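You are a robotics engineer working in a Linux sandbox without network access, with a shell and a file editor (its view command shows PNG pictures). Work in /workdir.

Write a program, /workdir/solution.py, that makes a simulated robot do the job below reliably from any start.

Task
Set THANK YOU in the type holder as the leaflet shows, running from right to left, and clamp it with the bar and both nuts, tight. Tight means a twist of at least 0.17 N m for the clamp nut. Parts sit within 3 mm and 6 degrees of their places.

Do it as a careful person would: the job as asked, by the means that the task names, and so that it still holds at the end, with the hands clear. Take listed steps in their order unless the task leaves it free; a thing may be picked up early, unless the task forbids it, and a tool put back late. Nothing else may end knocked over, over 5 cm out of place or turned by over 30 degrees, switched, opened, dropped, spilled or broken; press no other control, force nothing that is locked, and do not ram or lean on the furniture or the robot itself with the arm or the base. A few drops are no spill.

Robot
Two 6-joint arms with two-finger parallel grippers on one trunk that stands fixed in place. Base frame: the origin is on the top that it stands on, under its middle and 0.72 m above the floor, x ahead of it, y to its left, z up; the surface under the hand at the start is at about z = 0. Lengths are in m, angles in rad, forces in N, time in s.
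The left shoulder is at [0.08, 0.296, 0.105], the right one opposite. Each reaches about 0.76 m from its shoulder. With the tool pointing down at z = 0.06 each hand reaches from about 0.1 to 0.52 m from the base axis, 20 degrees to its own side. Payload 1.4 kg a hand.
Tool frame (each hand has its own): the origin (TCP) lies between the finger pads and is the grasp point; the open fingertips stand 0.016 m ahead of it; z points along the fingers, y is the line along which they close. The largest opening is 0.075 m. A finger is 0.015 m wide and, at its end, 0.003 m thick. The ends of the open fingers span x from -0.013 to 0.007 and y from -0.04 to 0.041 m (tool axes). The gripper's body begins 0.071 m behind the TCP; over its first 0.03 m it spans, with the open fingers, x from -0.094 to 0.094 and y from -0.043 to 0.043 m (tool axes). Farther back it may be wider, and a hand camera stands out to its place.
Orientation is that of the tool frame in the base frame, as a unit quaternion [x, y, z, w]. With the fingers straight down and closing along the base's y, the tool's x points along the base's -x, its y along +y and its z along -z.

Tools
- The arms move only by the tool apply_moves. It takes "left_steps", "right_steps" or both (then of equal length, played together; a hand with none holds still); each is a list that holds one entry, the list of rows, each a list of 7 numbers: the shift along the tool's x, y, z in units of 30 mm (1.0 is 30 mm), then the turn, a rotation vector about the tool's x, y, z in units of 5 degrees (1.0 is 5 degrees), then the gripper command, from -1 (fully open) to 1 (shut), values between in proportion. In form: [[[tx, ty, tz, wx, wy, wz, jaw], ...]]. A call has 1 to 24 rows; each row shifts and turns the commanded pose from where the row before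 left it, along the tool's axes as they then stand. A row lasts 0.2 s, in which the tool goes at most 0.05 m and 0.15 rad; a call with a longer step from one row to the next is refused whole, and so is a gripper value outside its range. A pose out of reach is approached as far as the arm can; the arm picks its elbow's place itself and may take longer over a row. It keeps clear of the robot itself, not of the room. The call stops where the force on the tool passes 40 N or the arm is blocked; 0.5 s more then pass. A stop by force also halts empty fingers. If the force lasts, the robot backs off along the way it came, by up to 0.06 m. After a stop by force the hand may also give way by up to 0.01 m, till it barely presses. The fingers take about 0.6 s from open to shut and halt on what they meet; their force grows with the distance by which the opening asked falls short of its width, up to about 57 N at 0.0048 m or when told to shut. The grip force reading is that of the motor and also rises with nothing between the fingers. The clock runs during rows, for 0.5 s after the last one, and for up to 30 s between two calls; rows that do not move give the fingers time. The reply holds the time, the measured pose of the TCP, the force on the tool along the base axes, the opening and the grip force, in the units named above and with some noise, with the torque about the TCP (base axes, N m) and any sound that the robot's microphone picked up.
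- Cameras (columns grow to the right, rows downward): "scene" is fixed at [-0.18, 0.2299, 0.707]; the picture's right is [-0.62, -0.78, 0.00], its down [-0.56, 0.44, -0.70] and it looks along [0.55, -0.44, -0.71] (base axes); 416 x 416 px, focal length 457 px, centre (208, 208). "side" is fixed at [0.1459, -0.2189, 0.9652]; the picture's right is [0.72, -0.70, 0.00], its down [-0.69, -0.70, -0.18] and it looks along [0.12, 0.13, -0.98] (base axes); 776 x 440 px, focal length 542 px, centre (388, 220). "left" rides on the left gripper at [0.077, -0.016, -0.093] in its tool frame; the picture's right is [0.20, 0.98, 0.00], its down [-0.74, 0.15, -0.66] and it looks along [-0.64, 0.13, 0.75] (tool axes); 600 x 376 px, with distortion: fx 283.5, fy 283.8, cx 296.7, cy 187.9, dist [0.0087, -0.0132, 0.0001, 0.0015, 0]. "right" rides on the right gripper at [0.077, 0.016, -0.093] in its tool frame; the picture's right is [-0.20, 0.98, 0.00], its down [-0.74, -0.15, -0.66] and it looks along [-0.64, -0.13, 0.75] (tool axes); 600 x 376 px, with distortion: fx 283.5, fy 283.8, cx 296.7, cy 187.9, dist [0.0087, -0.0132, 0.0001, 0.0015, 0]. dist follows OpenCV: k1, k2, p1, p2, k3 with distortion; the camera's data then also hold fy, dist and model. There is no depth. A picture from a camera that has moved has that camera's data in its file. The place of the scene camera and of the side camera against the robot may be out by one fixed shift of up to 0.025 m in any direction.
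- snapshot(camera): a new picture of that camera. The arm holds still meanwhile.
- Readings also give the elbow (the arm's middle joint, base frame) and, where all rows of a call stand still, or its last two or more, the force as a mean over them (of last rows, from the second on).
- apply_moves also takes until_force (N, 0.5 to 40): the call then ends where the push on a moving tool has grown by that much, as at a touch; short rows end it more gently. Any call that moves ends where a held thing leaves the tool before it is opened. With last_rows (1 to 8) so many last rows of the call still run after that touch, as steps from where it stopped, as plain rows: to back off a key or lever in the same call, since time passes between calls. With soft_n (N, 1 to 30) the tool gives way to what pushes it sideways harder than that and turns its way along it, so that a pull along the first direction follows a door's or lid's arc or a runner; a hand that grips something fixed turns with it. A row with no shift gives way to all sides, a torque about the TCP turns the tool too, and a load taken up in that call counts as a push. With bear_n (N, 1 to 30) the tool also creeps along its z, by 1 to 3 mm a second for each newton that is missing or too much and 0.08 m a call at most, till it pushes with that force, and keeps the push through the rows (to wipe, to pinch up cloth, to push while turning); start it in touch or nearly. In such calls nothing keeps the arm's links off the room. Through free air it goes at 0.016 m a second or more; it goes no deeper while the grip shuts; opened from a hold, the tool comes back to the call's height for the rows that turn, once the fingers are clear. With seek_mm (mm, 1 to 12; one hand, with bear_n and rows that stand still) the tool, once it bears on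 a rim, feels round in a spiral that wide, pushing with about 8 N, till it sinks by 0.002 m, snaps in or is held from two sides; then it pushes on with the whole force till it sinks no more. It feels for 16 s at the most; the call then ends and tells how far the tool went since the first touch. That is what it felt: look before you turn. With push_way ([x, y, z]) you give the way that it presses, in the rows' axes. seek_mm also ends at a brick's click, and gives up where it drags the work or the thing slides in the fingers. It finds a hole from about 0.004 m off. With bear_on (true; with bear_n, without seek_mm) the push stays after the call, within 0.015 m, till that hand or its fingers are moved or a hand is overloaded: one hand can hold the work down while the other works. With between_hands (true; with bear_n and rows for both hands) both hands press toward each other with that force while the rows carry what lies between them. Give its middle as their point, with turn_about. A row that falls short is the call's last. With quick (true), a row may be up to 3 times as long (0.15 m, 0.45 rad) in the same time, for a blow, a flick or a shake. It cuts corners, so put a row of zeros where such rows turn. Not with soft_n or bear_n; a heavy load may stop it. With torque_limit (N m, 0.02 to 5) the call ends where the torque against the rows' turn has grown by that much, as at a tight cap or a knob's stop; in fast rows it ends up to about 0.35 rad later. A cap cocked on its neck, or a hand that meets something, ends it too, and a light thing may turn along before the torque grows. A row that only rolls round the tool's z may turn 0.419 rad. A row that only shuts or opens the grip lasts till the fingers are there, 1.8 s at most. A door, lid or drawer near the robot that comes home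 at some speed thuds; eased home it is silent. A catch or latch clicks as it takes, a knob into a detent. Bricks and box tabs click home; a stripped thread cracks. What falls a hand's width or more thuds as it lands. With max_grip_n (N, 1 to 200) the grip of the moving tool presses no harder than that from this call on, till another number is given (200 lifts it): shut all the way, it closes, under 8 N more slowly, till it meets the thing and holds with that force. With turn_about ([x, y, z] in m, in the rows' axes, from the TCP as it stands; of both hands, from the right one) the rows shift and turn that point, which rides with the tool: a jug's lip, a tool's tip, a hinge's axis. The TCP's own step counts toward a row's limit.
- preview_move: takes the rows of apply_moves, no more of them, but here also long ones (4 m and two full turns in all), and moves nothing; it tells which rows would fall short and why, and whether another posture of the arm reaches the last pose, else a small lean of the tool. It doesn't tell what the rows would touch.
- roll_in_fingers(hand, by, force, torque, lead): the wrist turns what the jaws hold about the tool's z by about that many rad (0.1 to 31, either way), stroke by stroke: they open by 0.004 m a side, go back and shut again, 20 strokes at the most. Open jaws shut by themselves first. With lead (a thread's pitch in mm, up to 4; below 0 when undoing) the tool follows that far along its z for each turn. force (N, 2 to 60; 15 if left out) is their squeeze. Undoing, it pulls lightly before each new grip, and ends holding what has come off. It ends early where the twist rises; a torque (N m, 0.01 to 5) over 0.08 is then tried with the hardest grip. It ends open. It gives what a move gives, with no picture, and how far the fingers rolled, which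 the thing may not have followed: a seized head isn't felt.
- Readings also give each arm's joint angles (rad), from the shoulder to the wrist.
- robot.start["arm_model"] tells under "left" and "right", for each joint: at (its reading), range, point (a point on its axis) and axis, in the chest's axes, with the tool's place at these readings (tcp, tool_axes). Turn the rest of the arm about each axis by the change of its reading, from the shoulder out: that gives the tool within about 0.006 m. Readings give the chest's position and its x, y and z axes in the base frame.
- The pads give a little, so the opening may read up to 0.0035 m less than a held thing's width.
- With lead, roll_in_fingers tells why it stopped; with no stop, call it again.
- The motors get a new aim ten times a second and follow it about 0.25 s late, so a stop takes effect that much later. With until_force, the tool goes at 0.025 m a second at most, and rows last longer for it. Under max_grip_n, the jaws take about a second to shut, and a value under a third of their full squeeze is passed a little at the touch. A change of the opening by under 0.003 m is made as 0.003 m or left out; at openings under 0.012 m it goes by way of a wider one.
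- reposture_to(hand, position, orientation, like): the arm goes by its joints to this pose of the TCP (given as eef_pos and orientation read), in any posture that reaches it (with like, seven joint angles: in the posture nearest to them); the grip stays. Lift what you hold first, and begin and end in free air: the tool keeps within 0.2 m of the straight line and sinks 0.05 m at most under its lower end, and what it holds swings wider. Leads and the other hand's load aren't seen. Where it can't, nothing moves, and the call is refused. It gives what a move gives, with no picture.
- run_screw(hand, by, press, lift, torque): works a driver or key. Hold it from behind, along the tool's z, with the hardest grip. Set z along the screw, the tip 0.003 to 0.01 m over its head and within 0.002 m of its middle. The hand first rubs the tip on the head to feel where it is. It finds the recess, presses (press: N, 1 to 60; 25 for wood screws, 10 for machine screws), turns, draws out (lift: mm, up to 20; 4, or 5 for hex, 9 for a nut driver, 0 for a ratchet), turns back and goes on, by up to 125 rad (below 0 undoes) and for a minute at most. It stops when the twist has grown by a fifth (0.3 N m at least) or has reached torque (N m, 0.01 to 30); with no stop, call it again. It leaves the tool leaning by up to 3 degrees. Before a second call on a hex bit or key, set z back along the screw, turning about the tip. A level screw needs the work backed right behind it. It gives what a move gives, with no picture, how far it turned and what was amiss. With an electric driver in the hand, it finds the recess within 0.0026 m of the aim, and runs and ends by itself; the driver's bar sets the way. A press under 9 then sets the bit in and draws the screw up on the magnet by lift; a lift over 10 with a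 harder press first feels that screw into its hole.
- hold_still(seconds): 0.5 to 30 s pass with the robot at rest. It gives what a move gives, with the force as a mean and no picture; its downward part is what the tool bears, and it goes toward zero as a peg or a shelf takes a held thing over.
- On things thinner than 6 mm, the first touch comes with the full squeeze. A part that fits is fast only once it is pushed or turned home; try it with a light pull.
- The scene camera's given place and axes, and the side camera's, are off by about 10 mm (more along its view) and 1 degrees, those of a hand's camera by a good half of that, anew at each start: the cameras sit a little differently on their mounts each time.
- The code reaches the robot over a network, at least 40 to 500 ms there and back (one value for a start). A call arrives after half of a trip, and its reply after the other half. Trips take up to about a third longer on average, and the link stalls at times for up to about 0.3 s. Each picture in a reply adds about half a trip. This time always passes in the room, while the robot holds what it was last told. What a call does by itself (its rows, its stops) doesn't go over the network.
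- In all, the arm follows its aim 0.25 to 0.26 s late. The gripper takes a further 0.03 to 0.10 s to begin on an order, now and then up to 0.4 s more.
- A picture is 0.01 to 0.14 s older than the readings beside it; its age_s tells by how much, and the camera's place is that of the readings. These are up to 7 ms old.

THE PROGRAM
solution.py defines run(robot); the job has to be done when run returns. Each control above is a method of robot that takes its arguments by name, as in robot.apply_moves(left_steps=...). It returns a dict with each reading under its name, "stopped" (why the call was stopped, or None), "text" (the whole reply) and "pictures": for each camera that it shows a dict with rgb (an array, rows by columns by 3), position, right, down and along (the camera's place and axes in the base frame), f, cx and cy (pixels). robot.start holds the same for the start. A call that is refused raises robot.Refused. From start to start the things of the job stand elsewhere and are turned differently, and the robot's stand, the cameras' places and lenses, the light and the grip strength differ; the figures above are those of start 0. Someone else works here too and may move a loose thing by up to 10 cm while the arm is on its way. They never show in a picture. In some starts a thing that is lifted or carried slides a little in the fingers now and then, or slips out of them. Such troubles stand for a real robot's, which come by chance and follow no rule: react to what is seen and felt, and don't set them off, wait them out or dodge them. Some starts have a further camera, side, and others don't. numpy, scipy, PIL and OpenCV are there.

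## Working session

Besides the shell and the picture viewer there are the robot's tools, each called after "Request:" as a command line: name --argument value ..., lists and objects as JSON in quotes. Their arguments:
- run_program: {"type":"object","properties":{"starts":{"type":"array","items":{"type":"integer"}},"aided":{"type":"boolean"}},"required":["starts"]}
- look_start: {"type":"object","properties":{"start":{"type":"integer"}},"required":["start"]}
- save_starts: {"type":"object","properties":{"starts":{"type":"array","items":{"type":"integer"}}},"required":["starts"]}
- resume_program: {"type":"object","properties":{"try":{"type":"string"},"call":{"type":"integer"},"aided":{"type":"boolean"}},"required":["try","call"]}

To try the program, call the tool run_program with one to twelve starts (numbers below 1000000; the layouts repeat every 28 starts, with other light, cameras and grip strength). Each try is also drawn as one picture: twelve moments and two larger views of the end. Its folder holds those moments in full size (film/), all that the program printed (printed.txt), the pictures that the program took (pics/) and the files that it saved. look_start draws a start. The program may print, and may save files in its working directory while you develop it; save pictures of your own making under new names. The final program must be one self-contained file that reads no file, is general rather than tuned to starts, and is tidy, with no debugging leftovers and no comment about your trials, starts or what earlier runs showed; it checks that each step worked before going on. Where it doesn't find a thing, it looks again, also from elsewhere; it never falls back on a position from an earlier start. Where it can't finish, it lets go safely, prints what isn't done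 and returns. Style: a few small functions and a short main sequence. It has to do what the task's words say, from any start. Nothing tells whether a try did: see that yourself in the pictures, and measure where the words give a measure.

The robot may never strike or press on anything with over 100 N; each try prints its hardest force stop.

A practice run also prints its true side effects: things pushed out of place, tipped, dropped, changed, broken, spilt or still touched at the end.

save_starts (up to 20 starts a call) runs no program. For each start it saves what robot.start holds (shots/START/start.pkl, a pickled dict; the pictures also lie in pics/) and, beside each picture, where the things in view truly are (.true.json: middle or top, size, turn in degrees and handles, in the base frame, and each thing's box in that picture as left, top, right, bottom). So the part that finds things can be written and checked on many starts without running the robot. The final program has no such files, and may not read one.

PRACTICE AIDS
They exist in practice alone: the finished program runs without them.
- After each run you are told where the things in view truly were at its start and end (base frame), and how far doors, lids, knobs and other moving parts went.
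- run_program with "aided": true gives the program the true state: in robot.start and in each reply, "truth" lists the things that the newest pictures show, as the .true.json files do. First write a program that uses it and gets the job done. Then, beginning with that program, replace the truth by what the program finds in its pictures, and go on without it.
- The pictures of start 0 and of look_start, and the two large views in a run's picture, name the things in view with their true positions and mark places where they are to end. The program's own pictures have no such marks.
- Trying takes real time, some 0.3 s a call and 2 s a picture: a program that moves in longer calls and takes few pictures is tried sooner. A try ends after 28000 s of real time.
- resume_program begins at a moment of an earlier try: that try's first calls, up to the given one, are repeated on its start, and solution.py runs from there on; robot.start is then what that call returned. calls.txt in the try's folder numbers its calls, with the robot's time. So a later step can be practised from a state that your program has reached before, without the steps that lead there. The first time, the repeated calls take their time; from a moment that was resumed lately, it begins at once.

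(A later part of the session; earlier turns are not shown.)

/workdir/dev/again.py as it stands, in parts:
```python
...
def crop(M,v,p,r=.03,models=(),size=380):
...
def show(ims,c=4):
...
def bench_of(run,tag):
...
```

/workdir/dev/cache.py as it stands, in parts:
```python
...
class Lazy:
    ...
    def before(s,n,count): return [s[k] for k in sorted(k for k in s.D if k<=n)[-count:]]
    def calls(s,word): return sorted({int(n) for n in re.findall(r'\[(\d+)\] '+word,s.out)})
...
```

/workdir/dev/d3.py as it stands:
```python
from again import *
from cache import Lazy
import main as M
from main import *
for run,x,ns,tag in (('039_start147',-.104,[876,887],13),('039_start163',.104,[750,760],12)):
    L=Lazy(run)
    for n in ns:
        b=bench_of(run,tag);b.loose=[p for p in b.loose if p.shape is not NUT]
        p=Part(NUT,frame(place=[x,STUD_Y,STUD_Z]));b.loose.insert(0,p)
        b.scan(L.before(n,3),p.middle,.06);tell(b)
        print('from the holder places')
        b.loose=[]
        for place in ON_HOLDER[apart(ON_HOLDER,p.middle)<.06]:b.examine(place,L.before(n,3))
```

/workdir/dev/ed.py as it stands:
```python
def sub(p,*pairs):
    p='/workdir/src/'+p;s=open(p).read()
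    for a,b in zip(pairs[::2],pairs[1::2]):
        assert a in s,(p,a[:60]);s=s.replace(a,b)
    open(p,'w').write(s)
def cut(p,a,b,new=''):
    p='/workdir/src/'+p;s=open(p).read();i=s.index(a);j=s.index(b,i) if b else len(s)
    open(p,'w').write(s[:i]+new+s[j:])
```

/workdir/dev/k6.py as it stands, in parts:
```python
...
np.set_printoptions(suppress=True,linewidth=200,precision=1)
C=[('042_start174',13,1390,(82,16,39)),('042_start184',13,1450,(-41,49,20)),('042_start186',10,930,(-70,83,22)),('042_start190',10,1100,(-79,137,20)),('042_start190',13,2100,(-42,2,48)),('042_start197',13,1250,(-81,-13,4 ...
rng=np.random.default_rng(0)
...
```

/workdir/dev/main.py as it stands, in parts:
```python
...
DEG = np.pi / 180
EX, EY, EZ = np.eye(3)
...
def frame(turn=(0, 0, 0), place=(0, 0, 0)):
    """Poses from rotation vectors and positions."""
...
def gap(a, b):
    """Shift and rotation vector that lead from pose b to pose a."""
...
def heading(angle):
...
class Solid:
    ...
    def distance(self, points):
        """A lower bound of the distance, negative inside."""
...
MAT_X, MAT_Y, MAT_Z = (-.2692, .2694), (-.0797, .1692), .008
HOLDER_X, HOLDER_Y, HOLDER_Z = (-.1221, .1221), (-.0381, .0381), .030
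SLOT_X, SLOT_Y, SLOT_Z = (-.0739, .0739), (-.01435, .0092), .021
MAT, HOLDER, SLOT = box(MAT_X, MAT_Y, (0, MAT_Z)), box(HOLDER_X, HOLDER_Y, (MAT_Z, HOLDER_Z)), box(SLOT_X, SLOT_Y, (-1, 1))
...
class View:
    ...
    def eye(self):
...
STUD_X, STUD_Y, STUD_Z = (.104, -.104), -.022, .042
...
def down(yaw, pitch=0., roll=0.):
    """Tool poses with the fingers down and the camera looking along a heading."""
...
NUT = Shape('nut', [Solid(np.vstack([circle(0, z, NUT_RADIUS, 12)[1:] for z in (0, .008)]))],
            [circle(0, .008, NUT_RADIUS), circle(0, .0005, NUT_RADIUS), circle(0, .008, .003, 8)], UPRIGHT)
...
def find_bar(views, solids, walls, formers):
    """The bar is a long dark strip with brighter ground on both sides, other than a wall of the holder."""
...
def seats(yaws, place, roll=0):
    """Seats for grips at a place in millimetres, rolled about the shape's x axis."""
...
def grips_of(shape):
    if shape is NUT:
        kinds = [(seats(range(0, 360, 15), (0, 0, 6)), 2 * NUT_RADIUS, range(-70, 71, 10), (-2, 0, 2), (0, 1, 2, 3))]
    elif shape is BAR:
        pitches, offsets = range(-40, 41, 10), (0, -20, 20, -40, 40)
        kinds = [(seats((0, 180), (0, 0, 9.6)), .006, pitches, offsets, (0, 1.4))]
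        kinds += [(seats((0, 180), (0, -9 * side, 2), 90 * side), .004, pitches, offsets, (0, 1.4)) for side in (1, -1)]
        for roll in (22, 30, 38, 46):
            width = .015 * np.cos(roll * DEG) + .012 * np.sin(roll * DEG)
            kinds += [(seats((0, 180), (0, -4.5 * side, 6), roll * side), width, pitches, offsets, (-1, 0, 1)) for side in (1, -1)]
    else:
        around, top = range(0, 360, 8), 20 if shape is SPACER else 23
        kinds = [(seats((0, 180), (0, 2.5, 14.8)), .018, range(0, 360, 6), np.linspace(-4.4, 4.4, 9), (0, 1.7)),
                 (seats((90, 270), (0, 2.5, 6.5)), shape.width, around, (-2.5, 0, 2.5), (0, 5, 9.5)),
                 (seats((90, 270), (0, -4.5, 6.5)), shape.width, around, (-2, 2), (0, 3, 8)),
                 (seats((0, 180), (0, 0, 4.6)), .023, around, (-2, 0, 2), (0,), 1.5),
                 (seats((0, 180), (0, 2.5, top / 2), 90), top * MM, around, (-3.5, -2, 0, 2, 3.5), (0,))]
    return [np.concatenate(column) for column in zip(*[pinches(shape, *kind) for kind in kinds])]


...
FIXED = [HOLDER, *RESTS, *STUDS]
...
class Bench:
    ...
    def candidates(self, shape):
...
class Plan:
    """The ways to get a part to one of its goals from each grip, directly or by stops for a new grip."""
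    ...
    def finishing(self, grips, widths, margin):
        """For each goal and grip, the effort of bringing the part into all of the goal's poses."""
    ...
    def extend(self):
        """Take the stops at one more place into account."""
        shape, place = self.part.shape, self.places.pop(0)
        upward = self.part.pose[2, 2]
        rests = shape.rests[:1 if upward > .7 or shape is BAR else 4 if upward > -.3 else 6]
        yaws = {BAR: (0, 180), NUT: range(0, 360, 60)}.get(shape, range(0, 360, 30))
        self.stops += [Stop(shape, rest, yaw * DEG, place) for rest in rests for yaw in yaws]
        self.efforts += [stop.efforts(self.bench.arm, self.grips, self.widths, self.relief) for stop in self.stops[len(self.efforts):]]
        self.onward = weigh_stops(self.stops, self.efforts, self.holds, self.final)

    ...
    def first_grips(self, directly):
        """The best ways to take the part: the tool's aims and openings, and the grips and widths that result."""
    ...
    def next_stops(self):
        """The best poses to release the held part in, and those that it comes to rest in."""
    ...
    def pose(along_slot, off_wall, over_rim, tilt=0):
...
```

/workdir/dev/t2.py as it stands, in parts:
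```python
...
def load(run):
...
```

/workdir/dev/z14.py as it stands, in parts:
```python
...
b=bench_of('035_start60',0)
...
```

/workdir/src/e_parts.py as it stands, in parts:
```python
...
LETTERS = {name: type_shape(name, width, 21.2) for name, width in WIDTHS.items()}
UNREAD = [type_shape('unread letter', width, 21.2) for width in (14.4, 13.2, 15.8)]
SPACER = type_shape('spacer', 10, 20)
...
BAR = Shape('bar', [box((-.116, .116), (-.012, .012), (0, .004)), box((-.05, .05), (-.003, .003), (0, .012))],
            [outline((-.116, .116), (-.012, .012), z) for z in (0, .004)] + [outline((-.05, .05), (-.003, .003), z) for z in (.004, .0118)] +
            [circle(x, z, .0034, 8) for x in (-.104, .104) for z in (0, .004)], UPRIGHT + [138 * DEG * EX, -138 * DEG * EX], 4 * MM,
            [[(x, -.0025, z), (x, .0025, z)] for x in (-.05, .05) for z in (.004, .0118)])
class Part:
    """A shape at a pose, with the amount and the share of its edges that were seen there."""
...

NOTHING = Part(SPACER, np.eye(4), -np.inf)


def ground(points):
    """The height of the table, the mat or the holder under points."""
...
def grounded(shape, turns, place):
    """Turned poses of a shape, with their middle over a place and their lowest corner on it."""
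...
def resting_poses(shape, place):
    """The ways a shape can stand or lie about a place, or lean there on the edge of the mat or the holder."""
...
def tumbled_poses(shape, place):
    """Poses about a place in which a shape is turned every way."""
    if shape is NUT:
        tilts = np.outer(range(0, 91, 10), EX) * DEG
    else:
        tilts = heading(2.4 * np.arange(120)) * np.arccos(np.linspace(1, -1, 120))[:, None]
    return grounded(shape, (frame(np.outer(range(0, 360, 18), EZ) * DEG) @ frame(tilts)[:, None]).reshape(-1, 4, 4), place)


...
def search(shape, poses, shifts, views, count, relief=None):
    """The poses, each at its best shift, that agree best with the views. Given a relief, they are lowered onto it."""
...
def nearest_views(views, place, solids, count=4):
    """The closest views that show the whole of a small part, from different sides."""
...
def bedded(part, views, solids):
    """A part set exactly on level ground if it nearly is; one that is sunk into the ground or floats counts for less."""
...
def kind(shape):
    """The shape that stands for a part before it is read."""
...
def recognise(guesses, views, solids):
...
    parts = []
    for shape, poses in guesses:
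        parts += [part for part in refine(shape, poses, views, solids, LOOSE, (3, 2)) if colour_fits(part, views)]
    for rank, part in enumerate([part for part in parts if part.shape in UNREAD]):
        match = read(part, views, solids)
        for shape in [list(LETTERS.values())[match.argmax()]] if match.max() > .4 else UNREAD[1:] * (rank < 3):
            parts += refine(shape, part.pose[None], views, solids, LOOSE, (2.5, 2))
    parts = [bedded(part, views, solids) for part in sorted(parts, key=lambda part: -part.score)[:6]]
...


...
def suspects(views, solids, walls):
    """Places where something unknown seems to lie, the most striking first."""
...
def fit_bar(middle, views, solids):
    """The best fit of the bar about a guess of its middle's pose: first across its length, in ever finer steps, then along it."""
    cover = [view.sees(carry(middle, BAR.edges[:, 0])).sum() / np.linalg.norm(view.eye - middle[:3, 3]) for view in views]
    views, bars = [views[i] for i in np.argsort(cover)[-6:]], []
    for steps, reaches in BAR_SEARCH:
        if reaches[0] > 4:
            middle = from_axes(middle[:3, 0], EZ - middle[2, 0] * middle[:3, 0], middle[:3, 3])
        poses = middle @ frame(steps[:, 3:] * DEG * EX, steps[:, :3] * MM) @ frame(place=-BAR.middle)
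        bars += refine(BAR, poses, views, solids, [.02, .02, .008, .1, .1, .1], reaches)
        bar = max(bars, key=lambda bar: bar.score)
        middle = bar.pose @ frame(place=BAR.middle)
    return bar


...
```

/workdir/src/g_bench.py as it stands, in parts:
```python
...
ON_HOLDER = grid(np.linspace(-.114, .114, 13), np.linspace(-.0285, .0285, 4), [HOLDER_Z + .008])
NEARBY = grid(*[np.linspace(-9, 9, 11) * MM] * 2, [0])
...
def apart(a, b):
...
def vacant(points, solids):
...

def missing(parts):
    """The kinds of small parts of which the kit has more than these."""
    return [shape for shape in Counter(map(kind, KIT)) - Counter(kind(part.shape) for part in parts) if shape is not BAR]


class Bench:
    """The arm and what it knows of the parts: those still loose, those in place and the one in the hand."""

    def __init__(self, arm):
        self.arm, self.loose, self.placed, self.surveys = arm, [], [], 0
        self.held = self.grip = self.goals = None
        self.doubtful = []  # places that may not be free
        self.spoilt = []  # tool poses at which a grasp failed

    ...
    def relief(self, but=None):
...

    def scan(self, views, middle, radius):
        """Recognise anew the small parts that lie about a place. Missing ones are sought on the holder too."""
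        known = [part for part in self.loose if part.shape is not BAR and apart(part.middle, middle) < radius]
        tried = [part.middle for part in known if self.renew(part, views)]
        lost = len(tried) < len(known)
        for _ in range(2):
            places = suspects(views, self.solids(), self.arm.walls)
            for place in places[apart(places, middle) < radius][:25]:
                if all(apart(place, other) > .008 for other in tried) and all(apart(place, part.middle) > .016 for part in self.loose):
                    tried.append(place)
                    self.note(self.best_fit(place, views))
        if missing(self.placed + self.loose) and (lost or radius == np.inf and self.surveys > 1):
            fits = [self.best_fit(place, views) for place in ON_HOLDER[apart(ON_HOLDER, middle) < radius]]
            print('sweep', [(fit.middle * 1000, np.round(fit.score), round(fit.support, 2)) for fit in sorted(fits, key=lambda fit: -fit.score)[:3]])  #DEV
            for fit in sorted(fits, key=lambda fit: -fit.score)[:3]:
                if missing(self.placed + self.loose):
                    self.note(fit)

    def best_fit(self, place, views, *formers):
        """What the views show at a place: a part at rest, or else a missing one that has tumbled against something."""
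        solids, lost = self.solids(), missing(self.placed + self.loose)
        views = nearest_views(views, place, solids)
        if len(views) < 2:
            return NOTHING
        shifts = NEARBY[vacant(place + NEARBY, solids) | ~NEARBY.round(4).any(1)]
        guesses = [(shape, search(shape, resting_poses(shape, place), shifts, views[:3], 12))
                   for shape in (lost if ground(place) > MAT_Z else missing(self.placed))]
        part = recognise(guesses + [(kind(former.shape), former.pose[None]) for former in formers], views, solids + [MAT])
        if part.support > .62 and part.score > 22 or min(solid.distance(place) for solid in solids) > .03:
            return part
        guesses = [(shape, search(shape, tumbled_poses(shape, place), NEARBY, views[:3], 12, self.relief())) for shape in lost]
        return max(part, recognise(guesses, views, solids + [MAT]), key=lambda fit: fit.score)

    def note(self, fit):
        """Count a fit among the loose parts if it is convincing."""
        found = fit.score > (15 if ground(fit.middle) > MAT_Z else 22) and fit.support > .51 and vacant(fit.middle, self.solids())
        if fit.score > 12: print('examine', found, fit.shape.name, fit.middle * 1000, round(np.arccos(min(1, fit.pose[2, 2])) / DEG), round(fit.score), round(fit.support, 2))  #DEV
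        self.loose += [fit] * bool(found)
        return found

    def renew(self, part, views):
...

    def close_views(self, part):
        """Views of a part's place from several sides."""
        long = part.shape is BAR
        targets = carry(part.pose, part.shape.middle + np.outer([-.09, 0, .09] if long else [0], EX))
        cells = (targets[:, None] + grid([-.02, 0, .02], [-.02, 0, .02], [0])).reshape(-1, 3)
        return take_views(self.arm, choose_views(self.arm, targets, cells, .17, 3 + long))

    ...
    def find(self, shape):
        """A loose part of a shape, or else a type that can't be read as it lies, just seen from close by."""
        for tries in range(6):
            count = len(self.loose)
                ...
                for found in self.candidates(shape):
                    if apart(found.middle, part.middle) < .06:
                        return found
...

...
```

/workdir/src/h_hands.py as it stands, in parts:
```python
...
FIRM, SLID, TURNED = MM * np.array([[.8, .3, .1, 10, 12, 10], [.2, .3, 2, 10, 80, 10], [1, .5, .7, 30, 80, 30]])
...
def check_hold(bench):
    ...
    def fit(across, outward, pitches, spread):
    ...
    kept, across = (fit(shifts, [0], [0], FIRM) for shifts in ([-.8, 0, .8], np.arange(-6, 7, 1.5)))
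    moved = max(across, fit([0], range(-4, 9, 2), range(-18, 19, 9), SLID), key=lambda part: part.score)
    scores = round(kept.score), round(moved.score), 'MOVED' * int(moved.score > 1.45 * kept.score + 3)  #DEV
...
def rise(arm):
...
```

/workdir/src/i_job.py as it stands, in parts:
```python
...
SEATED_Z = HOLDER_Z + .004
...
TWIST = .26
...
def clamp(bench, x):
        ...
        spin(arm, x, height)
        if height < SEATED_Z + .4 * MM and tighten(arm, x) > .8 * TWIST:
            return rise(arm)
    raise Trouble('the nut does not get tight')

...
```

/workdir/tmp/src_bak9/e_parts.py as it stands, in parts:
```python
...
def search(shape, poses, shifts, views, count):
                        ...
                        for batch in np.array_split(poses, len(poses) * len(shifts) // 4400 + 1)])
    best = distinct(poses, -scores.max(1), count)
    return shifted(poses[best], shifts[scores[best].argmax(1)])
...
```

```bash
cd /workdir/dev; python3 - <<'E'
from ed import *
cut('g_bench.py',"    def scan(","    def close_views(",'''    def scan(self, views, middle, radius):
        """Recognise anew the small parts that lie about a place. Missing ones are sought on and against other things too."""
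        def unclaimed(place):
            return all(apart(place, part.middle) > .016 for part in self.loose)

        known = [part for part in self.loose if part.shape is not BAR and apart(part.middle, middle) < radius]
        tried = [part.middle for part in known if self.examine(part.middle, views, part)]
        for _ in range(2):
            places = suspects(views, self.solids(), self.arm.walls)
            for place in places[apart(places, middle) < radius][:25]:
                if unclaimed(place) and all(apart(place, other) > .008 for other in tried):
                    tried.append(place)
                    self.examine(place, views)
        tried += [part.middle for part in known] + list(ON_HOLDER[apart(ON_HOLDER, middle) < .6 * radius])
        for shape in missing(self.placed + self.loose):
            self.note(best(self.tumbled(shape, place, views) for place in filter(unclaimed, tried)))

    def examine(self, place, views, former=None):
        """Note the part that the views show resting at a place, if any, instead of a former one."""
        solids = self.solids(former)
        views = nearest_views(views, place, solids)
        if len(views) < 2:
            return False
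        self.loose = [other for other in self.loose if other is not former]
        shifts = NEARBY[vacant(place + NEARBY, solids) | ~NEARBY.round(4).any(1)]
        guesses = [(shape, search(shape, resting_poses(shape, place), shifts, views[:3], 12)) for shape in missing(self.placed)]
        part = recognise(guesses + ([(kind(former.shape), former.pose[None])] if former else []), views, solids + [MAT])
        if convincing(part) and part.score < 45:
            part = best([part, self.tumbled(kind(part.shape), part.middle, views)])
        found = self.note(part)
        if former and not found:
            print('gone', former.shape.name, former.middle * 1000)  #DEV
            self.doubtful.append(place)
        return found

    def tumbled(self, shape, place, views):
        """The best fit of a shape that lies anyhow on or against the things at a place."""
        solids = self.solids()
        views = nearest_views(views, place, solids)
        if len(views) < 2 or min(solid.distance(place) for solid in solids) > .025:
            return best([])
        return recognise([(shape, search(shape, tumbled_poses(shape, place), NEARBY, views[:3], 12, self.relief()))], views, solids + [MAT])

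    def note(self, part):
        """Count a fit among the loose parts if it deserves it."""
        found = bool(convincing(part) and vacant(part.middle, self.solids()))
        if part.score > 14: print('examine', found, part.shape.name, part.middle * 1000, round(np.arccos(min(1, part.pose[2, 2])) / DEG), round(part.score), round(part.support, 2))  #DEV
        self.loose += [part] * found
        return found

''')
sub('g_bench.py',"def missing(parts):",'''def convincing(part):
    return part.score > (15 if ground(part.middle) == SLOT_Z else 22) and part.support > .51


def missing(parts):''',"if apart(found.middle, part.middle) < .06:","if apart(found.middle, part.middle) < .02:",
"best = distinct" if 0 else "class Bench:","class Bench:")
sub('e_parts.py',"NOTHING = Part(SPACER, np.eye(4), -np.inf)\n",'''def best(parts):
    return max(parts, key=lambda part: part.score, default=Part(SPACER, np.eye(4), -np.inf))
''',"""    parts = [bedded(part, views, solids) for part in sorted(parts, key=lambda part: -part.score)[:6]]
    return max(parts, key=lambda part: part.score, default=NOTHING)
""","""    return best(bedded(part, views, solids) for part in sorted(parts, key=lambda part: -part.score)[:6])
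""","""        tilts = heading(2.4 * np.arange(120)) * np.arccos(np.linspace(1, -1, 120))[:, None]
    return grounded(shape, (frame(np.outer(range(0, 360, 18), EZ) * DEG) @ frame(tilts)[:, None]).reshape(-1, 4, 4), place)
""","""        tilts = heading(2.4 * np.arange(100)) * np.arccos(np.linspace(.98, -.98, 100))[:, None]
    turns = frame(np.outer(range(0, 360, 15), EZ) * DEG) @ np.concatenate([shape.rests, frame(tilts)])[:, None]
    return grounded(shape, turns.reshape(-1, 4, 4), place)
""","range(0, 91, 10), EX","range(10, 91, 10), EX")
E
grep -n "\bbest\b" ../src/*.py | cut -c1-170
```

```text
../src/b_view.py:135:        best = np.argsort(-strength, -1)[..., :3 if reach < 10 else 8]
../src/b_view.py:137:        return np.stack(lever, -1), np.take_along_axis(place, best, -1), np.take_along_axis(strength, best, -1)
../src/b_view.py:146:    """The step that best lays edge points on their peaks, with ever narrower matching.
../src/b_view.py:192:    best = []
../src/b_view.py:199:        best.append((match.max(), angle, cells[match.argmax()] * [1, 1, 0]))
../src/b_view.py:200:    _, angle, place = max(best, key=lambda entry: entry[0])
../src/d_motion.py:117:        best = (gains.sum(1) / (1 + .1 * np.abs(joints - arm.joints).max(1))).argmax()
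../src/d_motion.py:118:        gains = served(gains, rays, *worth(tools[best]))
../src/d_motion.py:119:        chosen.append(joints[best])
../src/e_parts.py:82:def best(parts):
../src/e_parts.py:102:    """Fit poses of a shape to the edges in some views; gives them as parts, the best first."""
../src/e_parts.py:153:    best, order = [], np.argsort(costs)[:np.isfinite(costs).sum()]
../src/e_parts.py:154:    while len(best) < count and len(order):
../src/e_parts.py:155:        best.append(order[0])
../src/e_parts.py:157:    return best
../src/e_parts.py:173:    """The poses, each at its best shift, that agree best with the views. Given a relief, they are lowered onto it."""
../src/e_parts.py:246:    """The small part that best explains the views, from guesses of the poses of some kinds."""
../src/e_parts.py:254:    return best(bedded(part, views, solids) for part in sorted(parts, key=lambda part: -part.score)[:6])
../src/e_parts.py:330:    """The best fit of the bar about a guess of its middle's pose: first across its length, in ever finer steps, then along it."""
../src/e_parts.py:348:    best, yaws = np.zeros((2,) + dark.shape)
../src/e_parts.py:353:        yaws, best = np.where(match > best, yaw, yaws), np.maximum(match, best)
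../src/e_parts.py:356:        guess = frame(yaws.flat[best.argmax()] * EZ, CELLS.reshape(-1, 3)[best.argmax()])
../src/e_parts.py:357:        best[box((-.13, .13), (-.025, .025), (-1, 1)).moved(guess).distance(CELLS) < 0] = 0
../src/g_bench.py:80:            self.note(best(self.tumbled(shape, place, views) for place in filter(unclaimed, tried)))
../src/g_bench.py:93:            part = best([part, self.tumbled(kind(part.shape), part.middle, views)])
../src/g_bench.py:101:        """The best fit of a shape that lies anyhow on or against the things at a place."""
../src/g_bench.py:105:            return best([])
../src/g_bench.py:169:        """Places on the mat with room around them, the best first; for the bar, its rests."""
../src/h_hands.py:114:        """The best ways to take the part: the tool's aims and openings, and the grips and widths that result."""
../src/h_hands.py:122:        best = distinct(aims, costs, 20)
../src/h_hands.py:123:        if not best:
../src/h_hands.py:125:        ways, grips = np.divmod(best, len(self.grips))
../src/h_hands.py:126:        print('plan', self.part.shape.name, len(self.stops), costs.min().round(1), 'way', ways[0], len(taking), np.ravel(taking)[best[0]].round(1), 
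../src/h_hands.py:127:        return aims[best], self.widths[grips] + SPARES[ways], self.grips[grips], self.widths[grips]
../src/h_hands.py:130:        """The best poses to release the held part in, and those that it comes to rest in."""
../src/h_hands.py:145:    best = carry_over(bench, releases, .02)
../src/h_hands.py:146:    print('set_down', best, releases[best][:3, 3] * 1000, releases[best][:3, 2], (releases[best] @ bench.grip)[:3, 2])  #DEV
../src/h_hands.py:149:    arm.reach(shifted(releases[best], .005 * EZ) @ bench.grip, ROUGHLY)
../src/h_hands.py:150:    if gap(bench.carried, releases[best])[2] > .01:
../src/h_hands.py:151:        bench.doubtful.append(releases[best][:3, 3])
../src/h_hands.py:153:    arm.follow(shifted(releases[best], -2 * MM * EZ) @ bench.grip)
../src/h_hands.py:154:    let_go(bench, rests[best])
```

```bash
cd /workdir/dev; sed -i 's/def best(parts)/def likeliest(parts)/; s/return best(/return likeliest(/; s/note(best(/note(likeliest(/; s/= best(\[/= likeliest([/' ../src/e_parts.py ../src/g_bench.py; python3 - <<'E'
from ed import *
sub('h_hands.py',"moved = max(across, fit([0], range(-4, 9, 2), range(-18, 19, 9), SLID), key=lambda part: part.score)","moved = likeliest([across, fit([0], range(-4, 9, 2), range(-18, 19, 9), SLID)])")
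sub('e_parts.py',"bar = max(bars, key=lambda bar: bar.score)","bar = likeliest(bars)")
sub('i_job.py',"""> .8 * TWIST:
            return rise(arm)""","""> .8 * TWIST:
            bench.placed[-1].pose = frame(place=[x, STUD_Y, SEATED_Z])
            return rise(arm)""")
E
python3 build.py none; (OMP_NUM_THREADS=1 timeout 570 python3 k7.py 042_start174 042_start184 042_start186 > ../tmp/k0.txt 2>&1 &  OMP_NUM_THREADS=1 timeout 570 python3 k7.py 042_start190 042_start197 > ../tmp/k1.txt 2>&1; wait); cd ..; cat tmp/k0.txt tmp/k1.txt | sed 's/array//g;s/unread letter/u/g;s/\. / /g;s/\.\]/]/g;s/  */ /g;s/042_start//;s/examine //;s/ then.*//' | grep -v '^gone\|^sweep' | tr '\n' ';' | sed 's/##/\n/g' | cut -c1-260
```

```text
1950 lines

 174 224 A [25 -1 74];True A [25 -3 31] 0 94 0.73;9 s;
 174 348 K [-52 14 76];False u [-96 39 42] 85 16 0.48;71 s;
 174 727 Y [48 4 81];False u [29 -5 56] 156 25 0.47;72 s;
 174 940 O [-45 -7 52];True O [-43 -3 35] 50 104 0.7;7 s;
 174 1260 nut [84 10 74];True nut [83 15 39] 28 44 0.63;10 s;
 184 354 K [-31 7 77];False spacer [-27 44 21] 177 14 0.46;True K [-45 -5 32] 51 81 0.6;79 s;
 184 506 Y [-31 -5 74];False u [-7 -2 49] 92 18 0.44;74 s;
 184 702 O [-67 -8 76];66 s;
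 184 807 U [-73 10 79];67 s;
 184 1381 nut [41 6 76];True nut [41 6 47] 2 54 0.67;8 s;
 184 1452 nut [-45 63 81];True nut [-41 50 21] 92 23 0.56;3 s;
 186 273 T [60 5 77];True T [55 25 41] 0 117 0.71;73 s;
 186 517 spacer [-70 37 85];True spacer [-70 83 22] 32 85 0.78;11 s;
 186 794 U [-61 -3 68];
 190 354 K [-65 16 80];64 s;
 190 553 spacer [-58 33 89];37 s;
 190 877 O [-104 -17 72];100 s;
 190 1747 nut [86 8 78];True nut [86 10 39] 25 59 0.72;80 s;
 190 2082 nut [-41 3 73];False spacer [-31 -21 52] 177 23 0.48;True nut [-42 2 47] 2 43 0.61;71 s;
 197 337 K [-83 23 80];True u [-65 67 15] 89 81 0.74;8 s;
 197 527 spacer [42 13 82];True spacer [32 40 43] 81 27 0.51;60 s;
 197 760 O [-45 -5 48];True O [-55 -3 35] 54 113 0.72;7 s;
 197 865 U [-119 35 69];True u [-140 48 19] 89 60 0.68;7 s;
 197 1168 nut [104 58 75];True nut [105 58 12] 0 54 0.67;1 s;
 197 1239 nut [-105 -23 58];True nut [-80 -13 41] 19 44 0.74;5 s;
```

```bash
cd /workdir/dev; python3 - <<'E'
from ed import *
sub('g_bench.py',"""        return recognise([(shape, search(shape, tumbled_poses(shape, place), NEARBY, views[:3], 12, self.relief()))], views, solids + [MAT])
""","""        poses = search(shape, tumbled_poses(shape, place), NEARBY, views[:3], 12, self.relief())
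        return likeliest(part for part in [recognise([(shape, poses)], views, solids + [MAT])] if part.support > .55)
""")
sub('g_bench.py',"""        if len(views) < 2 or min(solid.distance(place) for solid in solids) > .025:
            return likeliest([])
        poses = search(shape, tumbled_poses(shape, place), NEARBY, views[:3], 12, self.relief())
        return likeliest(part for part in [recognise([(shape, poses)], views, solids + [MAT])] if part.support > .55)
""","""        if len(views) < 2 or min(solid.distance(place) for solid in solids) > .025:
            return []
        poses = search(shape, tumbled_poses(shape, place), NEARBY, views[:3], 12, self.relief())
        part = recognise([(shape, poses)], views, solids + [MAT])
        return [part] if part.support > .55 else []
""","The best fit of a shape that lies anyhow on or against the things at a place.","A good fit, if there is one, of a shape that lies anyhow on or against the things at a place.",
"likeliest([part, self.tumbled(kind(part.shape), part.middle, views)])","likeliest([part, *self.tumbled(kind(part.shape), part.middle, views)])",
"likeliest(self.tumbled(shape, place, views) for place in filter(unclaimed, tried))","likeliest(part for place in filter(unclaimed, tried) for part in self.tumbled(shape, place, views))")
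E
python3 build.py none; ls ../tmp/views_*; cat > k8.py <<'E'
from again import *
from cache import Lazy
import main as M,time
from main import *
np.set_printoptions(suppress=True,linewidth=200,precision=1)
for run in sys.argv[1:]:
    L=Lazy(run);b=bench_of(run,0);old=list(b.loose);n=L.calls('bars')[0]
    b.loose=[p for p in old if p.shape is BAR];t=time.time()
    with contextlib.redirect_stdout(io.StringIO()):b.scan(L.before(n,22),np.zeros(3),np.inf)
    d=lambda p:f'{p.shape.name} {p.middle*1000} {p.score:.0f} {p.support:.2f}'
    same=lambda p,q:kind(p.shape) is kind(q.shape) and p.shape.name==q.shape.name and np.abs(p.middle-q.middle).max()<.001 and (p.shape is NUT or np.abs(gap(p.pose,q.pose)[3:]).max()<.1)
    print(run,len(old),len(b.loose),round(time.time()-t),'s','OLD',[d(p) for p in old if not any(same(p,q) for q in b.loose)],'NEW',[d(p) for p in b.loose if not any(same(p,q) for q in old)],flush=True)
E
R=($(ls ../tmp/views_* | sed 's/.*views_//;s/.pkl//')); h=$((${#R[@]}/2)); (OMP_NUM_THREADS=1 timeout 1500 python3 k8.py ${R[@]:0:h} > ../tmp/k0.txt 2>&1 &  OMP_NUM_THREADS=1 timeout 1500 python3 k8.py ${R[@]:h} > ../tmp/k1.txt 2>&1; wait); cat ../tmp/k0.txt ../tmp/k1.txt; sed -i '/from the holder/,$d' d3.py; OMP_NUM_THREADS=1 python3 d3.py
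```

```text
1952 lines
../tmp/views_032_start47.pkl
../tmp/views_032_start61.pkl
../tmp/views_032_start64.pkl
../tmp/views_034_start72.pkl
../tmp/views_034_start83.pkl
../tmp/views_034_start87.pkl
../tmp/views_035_start60.pkl
../tmp/views_035_start71.pkl
../tmp/views_036_start105.pkl
../tmp/views_036_start111.pkl
../tmp/views_036_start115.pkl
../tmp/views_036_start84.pkl
../tmp/views_036_start95.pkl
../tmp/views_036_start97.pkl
../tmp/views_036_start99.pkl
../tmp/views_038_start113.pkl
../tmp/views_038_start116.pkl
../tmp/views_038_start122.pkl
../tmp/views_038_start127.pkl
../tmp/views_038_start128.pkl
../tmp/views_038_start133.pkl
../tmp/views_038_start139.pkl
../tmp/views_039_start145.pkl
../tmp/views_039_start147.pkl
../tmp/views_039_start153.pkl
../tmp/views_039_start157.pkl
../tmp/views_039_start163.pkl
../tmp/views_042_start174.pkl
../tmp/views_042_start184.pkl
../tmp/views_042_start186.pkl
../tmp/views_042_start190.pkl
../tmp/views_042_start197.pkl
Still running in the background as job /tmp/bash_jobs.1000/c77c91896c75 (pid 11355).
```

```bash
cd /workdir; tail -n +34 /tmp/bash_jobs.1000/c77c91896c75/stdout | sed 's/  */ /g' | grep -v 'OLD \[\] NEW \[\]' | cut -c1-330; grep -c 'OLD \[\] NEW \[\]' /tmp/bash_jobs.1000/c77c91896c75/stdout; awk '{printf $4" "}' tmp/k0.txt tmp/k1.txt
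```

```text
032_start61 13 14 42 s OLD [] NEW ['unread letter [282.8 60. 6.1] 41 0.56']
032_start64 15 14 40 s OLD ['spacer [-15. 178.2 11.4] 26 0.54'] NEW []
gone nut [-104. -22. 46.]
examine True nut [-106.65 -23.7 45.56] 8 61 0.72
nut [-106.65 -23.7 45.56] 8 61 0.72
gone nut [-104. -22. 46.]
examine True nut [-106.52 -23.75 45.7 ] 9 66 0.75
nut [-106.52 -23.75 45.7 ] 9 66 0.75
gone nut [104. -22. 46.]
examine True nut [101.13 -21.73 45.53] 9 65 0.73
nut [101.13 -21.73 45.53] 9 65 0.73
gone nut [104. -22. 46.]
examine True nut [101.18 -21.78 45.43] 8 69 0.76
nut [101.18 -21.78 45.43] 8 69 0.76
30
40 42 40 39 83 46 40 44 326 53 51 46 37 94 48 50 45 38 37 42 56 57 325 48 63 50 49 60 54 54 49 44 
```

```bash
cd /workdir/dev; cat > k9.py <<'E'
from again import *
from cache import Lazy
import main as M,time
from main import *
np.set_printoptions(suppress=True,linewidth=200,precision=2)
run='042_start184';L=Lazy(run);b=bench_of(run,11);n=[n for n in L.calls('bars') if n>1124][0];vs=L.before(n,22)
bar=find_bar(vs,FIXED,b.arm.walls,[]);print(bar.pose,bar.middle*1000,bar.score,bar.support);pickle.dump(bar.pose,open('../tmp/bar184.pkl','wb'))
show([crop(M,v,bar.middle,.14,[bar],400) for v in nearest_views(vs,bar.middle,[],3)])
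E
OMP_NUM_THREADS=1 timeout 550 python3 k9.py; cat z14.py
```

```text
bars [(array([ 2.63, 37.71, 16.6 ]), 161), (array([-2.35, 68.84, 14.41]), 394), (array([-326.41, -191.38,   -1.03]), -62)]
[[-1.    0.02  0.   -0.  ]
 [ 0.02  1.   -0.    0.07]
 [-0.   -0.   -1.    0.02]
 [ 0.    0.    0.    1.  ]] [-2.35 68.84 14.41] 393.52744023549576 0.834222022412989
from again import *
from main import *
import time
np.set_printoptions(suppress=True,linewidth=200,precision=2)
b=bench_of('035_start60',0)
part=[p for p in b.loose if p.shape is BAR][0];arm=b.arm
b.loose=[p for p in b.loose if p.shape in (BAR,NUT)]
print(part.pose, arm.walls[0].corners)
goals=frame(np.outer([0, np.pi], EZ), [0, STUD_Y, HOLDER_Z])[:, None]
t=time.time();p=Plan(b,part,goals)
try:
    g,o=p.first_grips(True)[-2:]
except Trouble as e: print(e);g=o=[]
print(time.time()-t)
for gi,oi in zip(g,o):
    T=part.pose@gi;print(round(oi*1000),T[:3,3]*1000,T[:3,2],T[:3,1],arm.solve(T)[0])
    b.held,b.grip=part,gi;arm.reply=dict(arm.reply,right_gripper_width=oi-.01)
    rel,rest=p.next_stops()
    if len(rel):print('     release bar z',rel[0][:3,2],'tool z',(rel[0]@gi)[:3,2])
tk=effort(arm,part.pose@p.grips,p.widths,p.relief)
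for w in sorted(set(p.widths)):
    s=(p.widths==w);print(w,s.sum(),((part.pose@p.grips[s])[:,2,2]<-.5).sum(),np.isfinite(tk[s]).sum(),np.isfinite(p.onward[s]).sum(),(tk+p.onward)[s].min())
```

View /workdir/tmp/a.png

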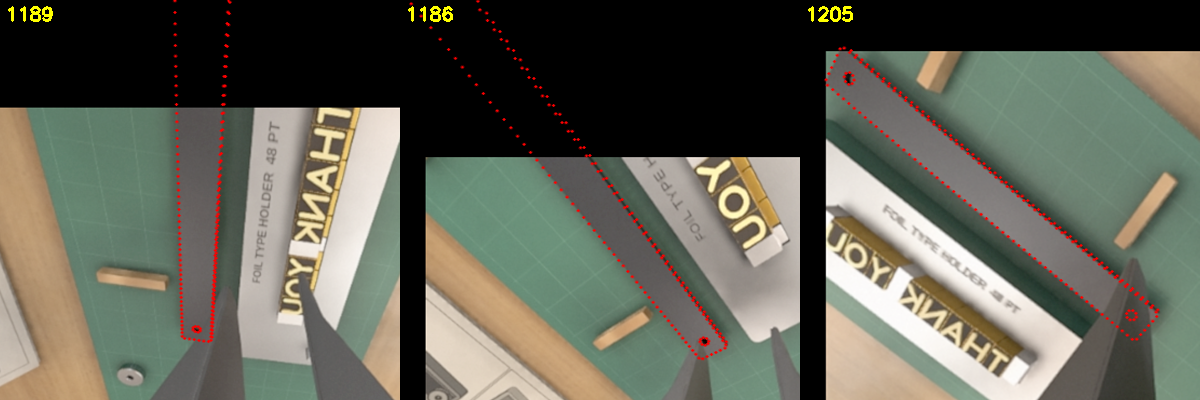

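```bash
cd /workdir/dev; python3 - <<'E'
from ed import *
sub('f_grips.py',"""        kinds = [(seats((0, 180), (0, 0, 9.6)), .006, pitches, offsets, (0, 1.4))]
""","""        kinds = [(seats((0, 180), (0, 0, 9.6)), .006, pitches, offsets, (0, 1.4)),
                 (seats((0, 180), (0, 0, 3), 180), .024, pitches, offsets, (0,))]
""")
sub('g_bench.py',"""for the bar, its rests.\"\"\"
        if part.shape is BAR:
            return [np.array([0, .12, .018])]
""","""for the bar, its rests, or the lane before them if it is upside down.\"\"\"
        if part.shape is BAR:
            return np.array([[0, .12, .018] if part.pose[2, 2] > -.9 else [0, .07, MAT_Z]])
""")
sub('h_hands.py',"""        rests = shape.rests[:1 if upward > .7 or shape is BAR else 4 if upward > -.3 else 6]
""","""        rests = shape.rests[:1 if upward > .7 or place[2] > MAT_Z else 4 if upward > -.3 else 6]
""")
E
python3 build.py none; cat > k10.py <<'E'
from again import *
from main import *
np.set_printoptions(suppress=True,linewidth=200,precision=2)
goals=frame(np.outer([0, np.pi], EZ), [0, STUD_Y, HOLDER_Z])[:, None]
for run in ('042_start184','042_start181'):
 for P in (pickle.load(open('../tmp/bar184.pkl','rb')),frame(np.pi*EX,[0,.12,.022])):
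  b=bench_of(run,11);arm=b.arm;part=b.candidates(BAR)[0];part.pose=P
  for k in range(3):
    p=Plan(b,part,goals);A,O,G,W=p.first_grips(True);print('   width',W[0])
    b.grip=G[0];arm.reply=dict(arm.reply,right_gripper_width=W[0]-.001)
    if np.isfinite(p.finishing(G[:1],W[:1],0)).any():break
    rel,rest=p.next_stops();print('   release bar z',rel[0][:3,2],'tool z',(rel[0]@G[0])[:3,2],'rest',rest[0][:3,2]);part.pose=rest[0]
E
OMP_NUM_THREADS=1 timeout 550 python3 k10.py
```

```text
1953 linesTraceback (most recent call last):
  File "/workdir/dev/k10.py", line 9, in <module>
    p=Plan(b,part,goals);A,O,G,W=p.first_grips(True);print('   width',W[0])
                                 ~~~~~~~~~~~~~^^^^^^
  File "/workdir/dev/main.py", line 1676, in first_grips
    raise Trouble(f'there is no way to grip the {self.part.shape.name}')
main.Trouble: there is no way to grip the bar
```

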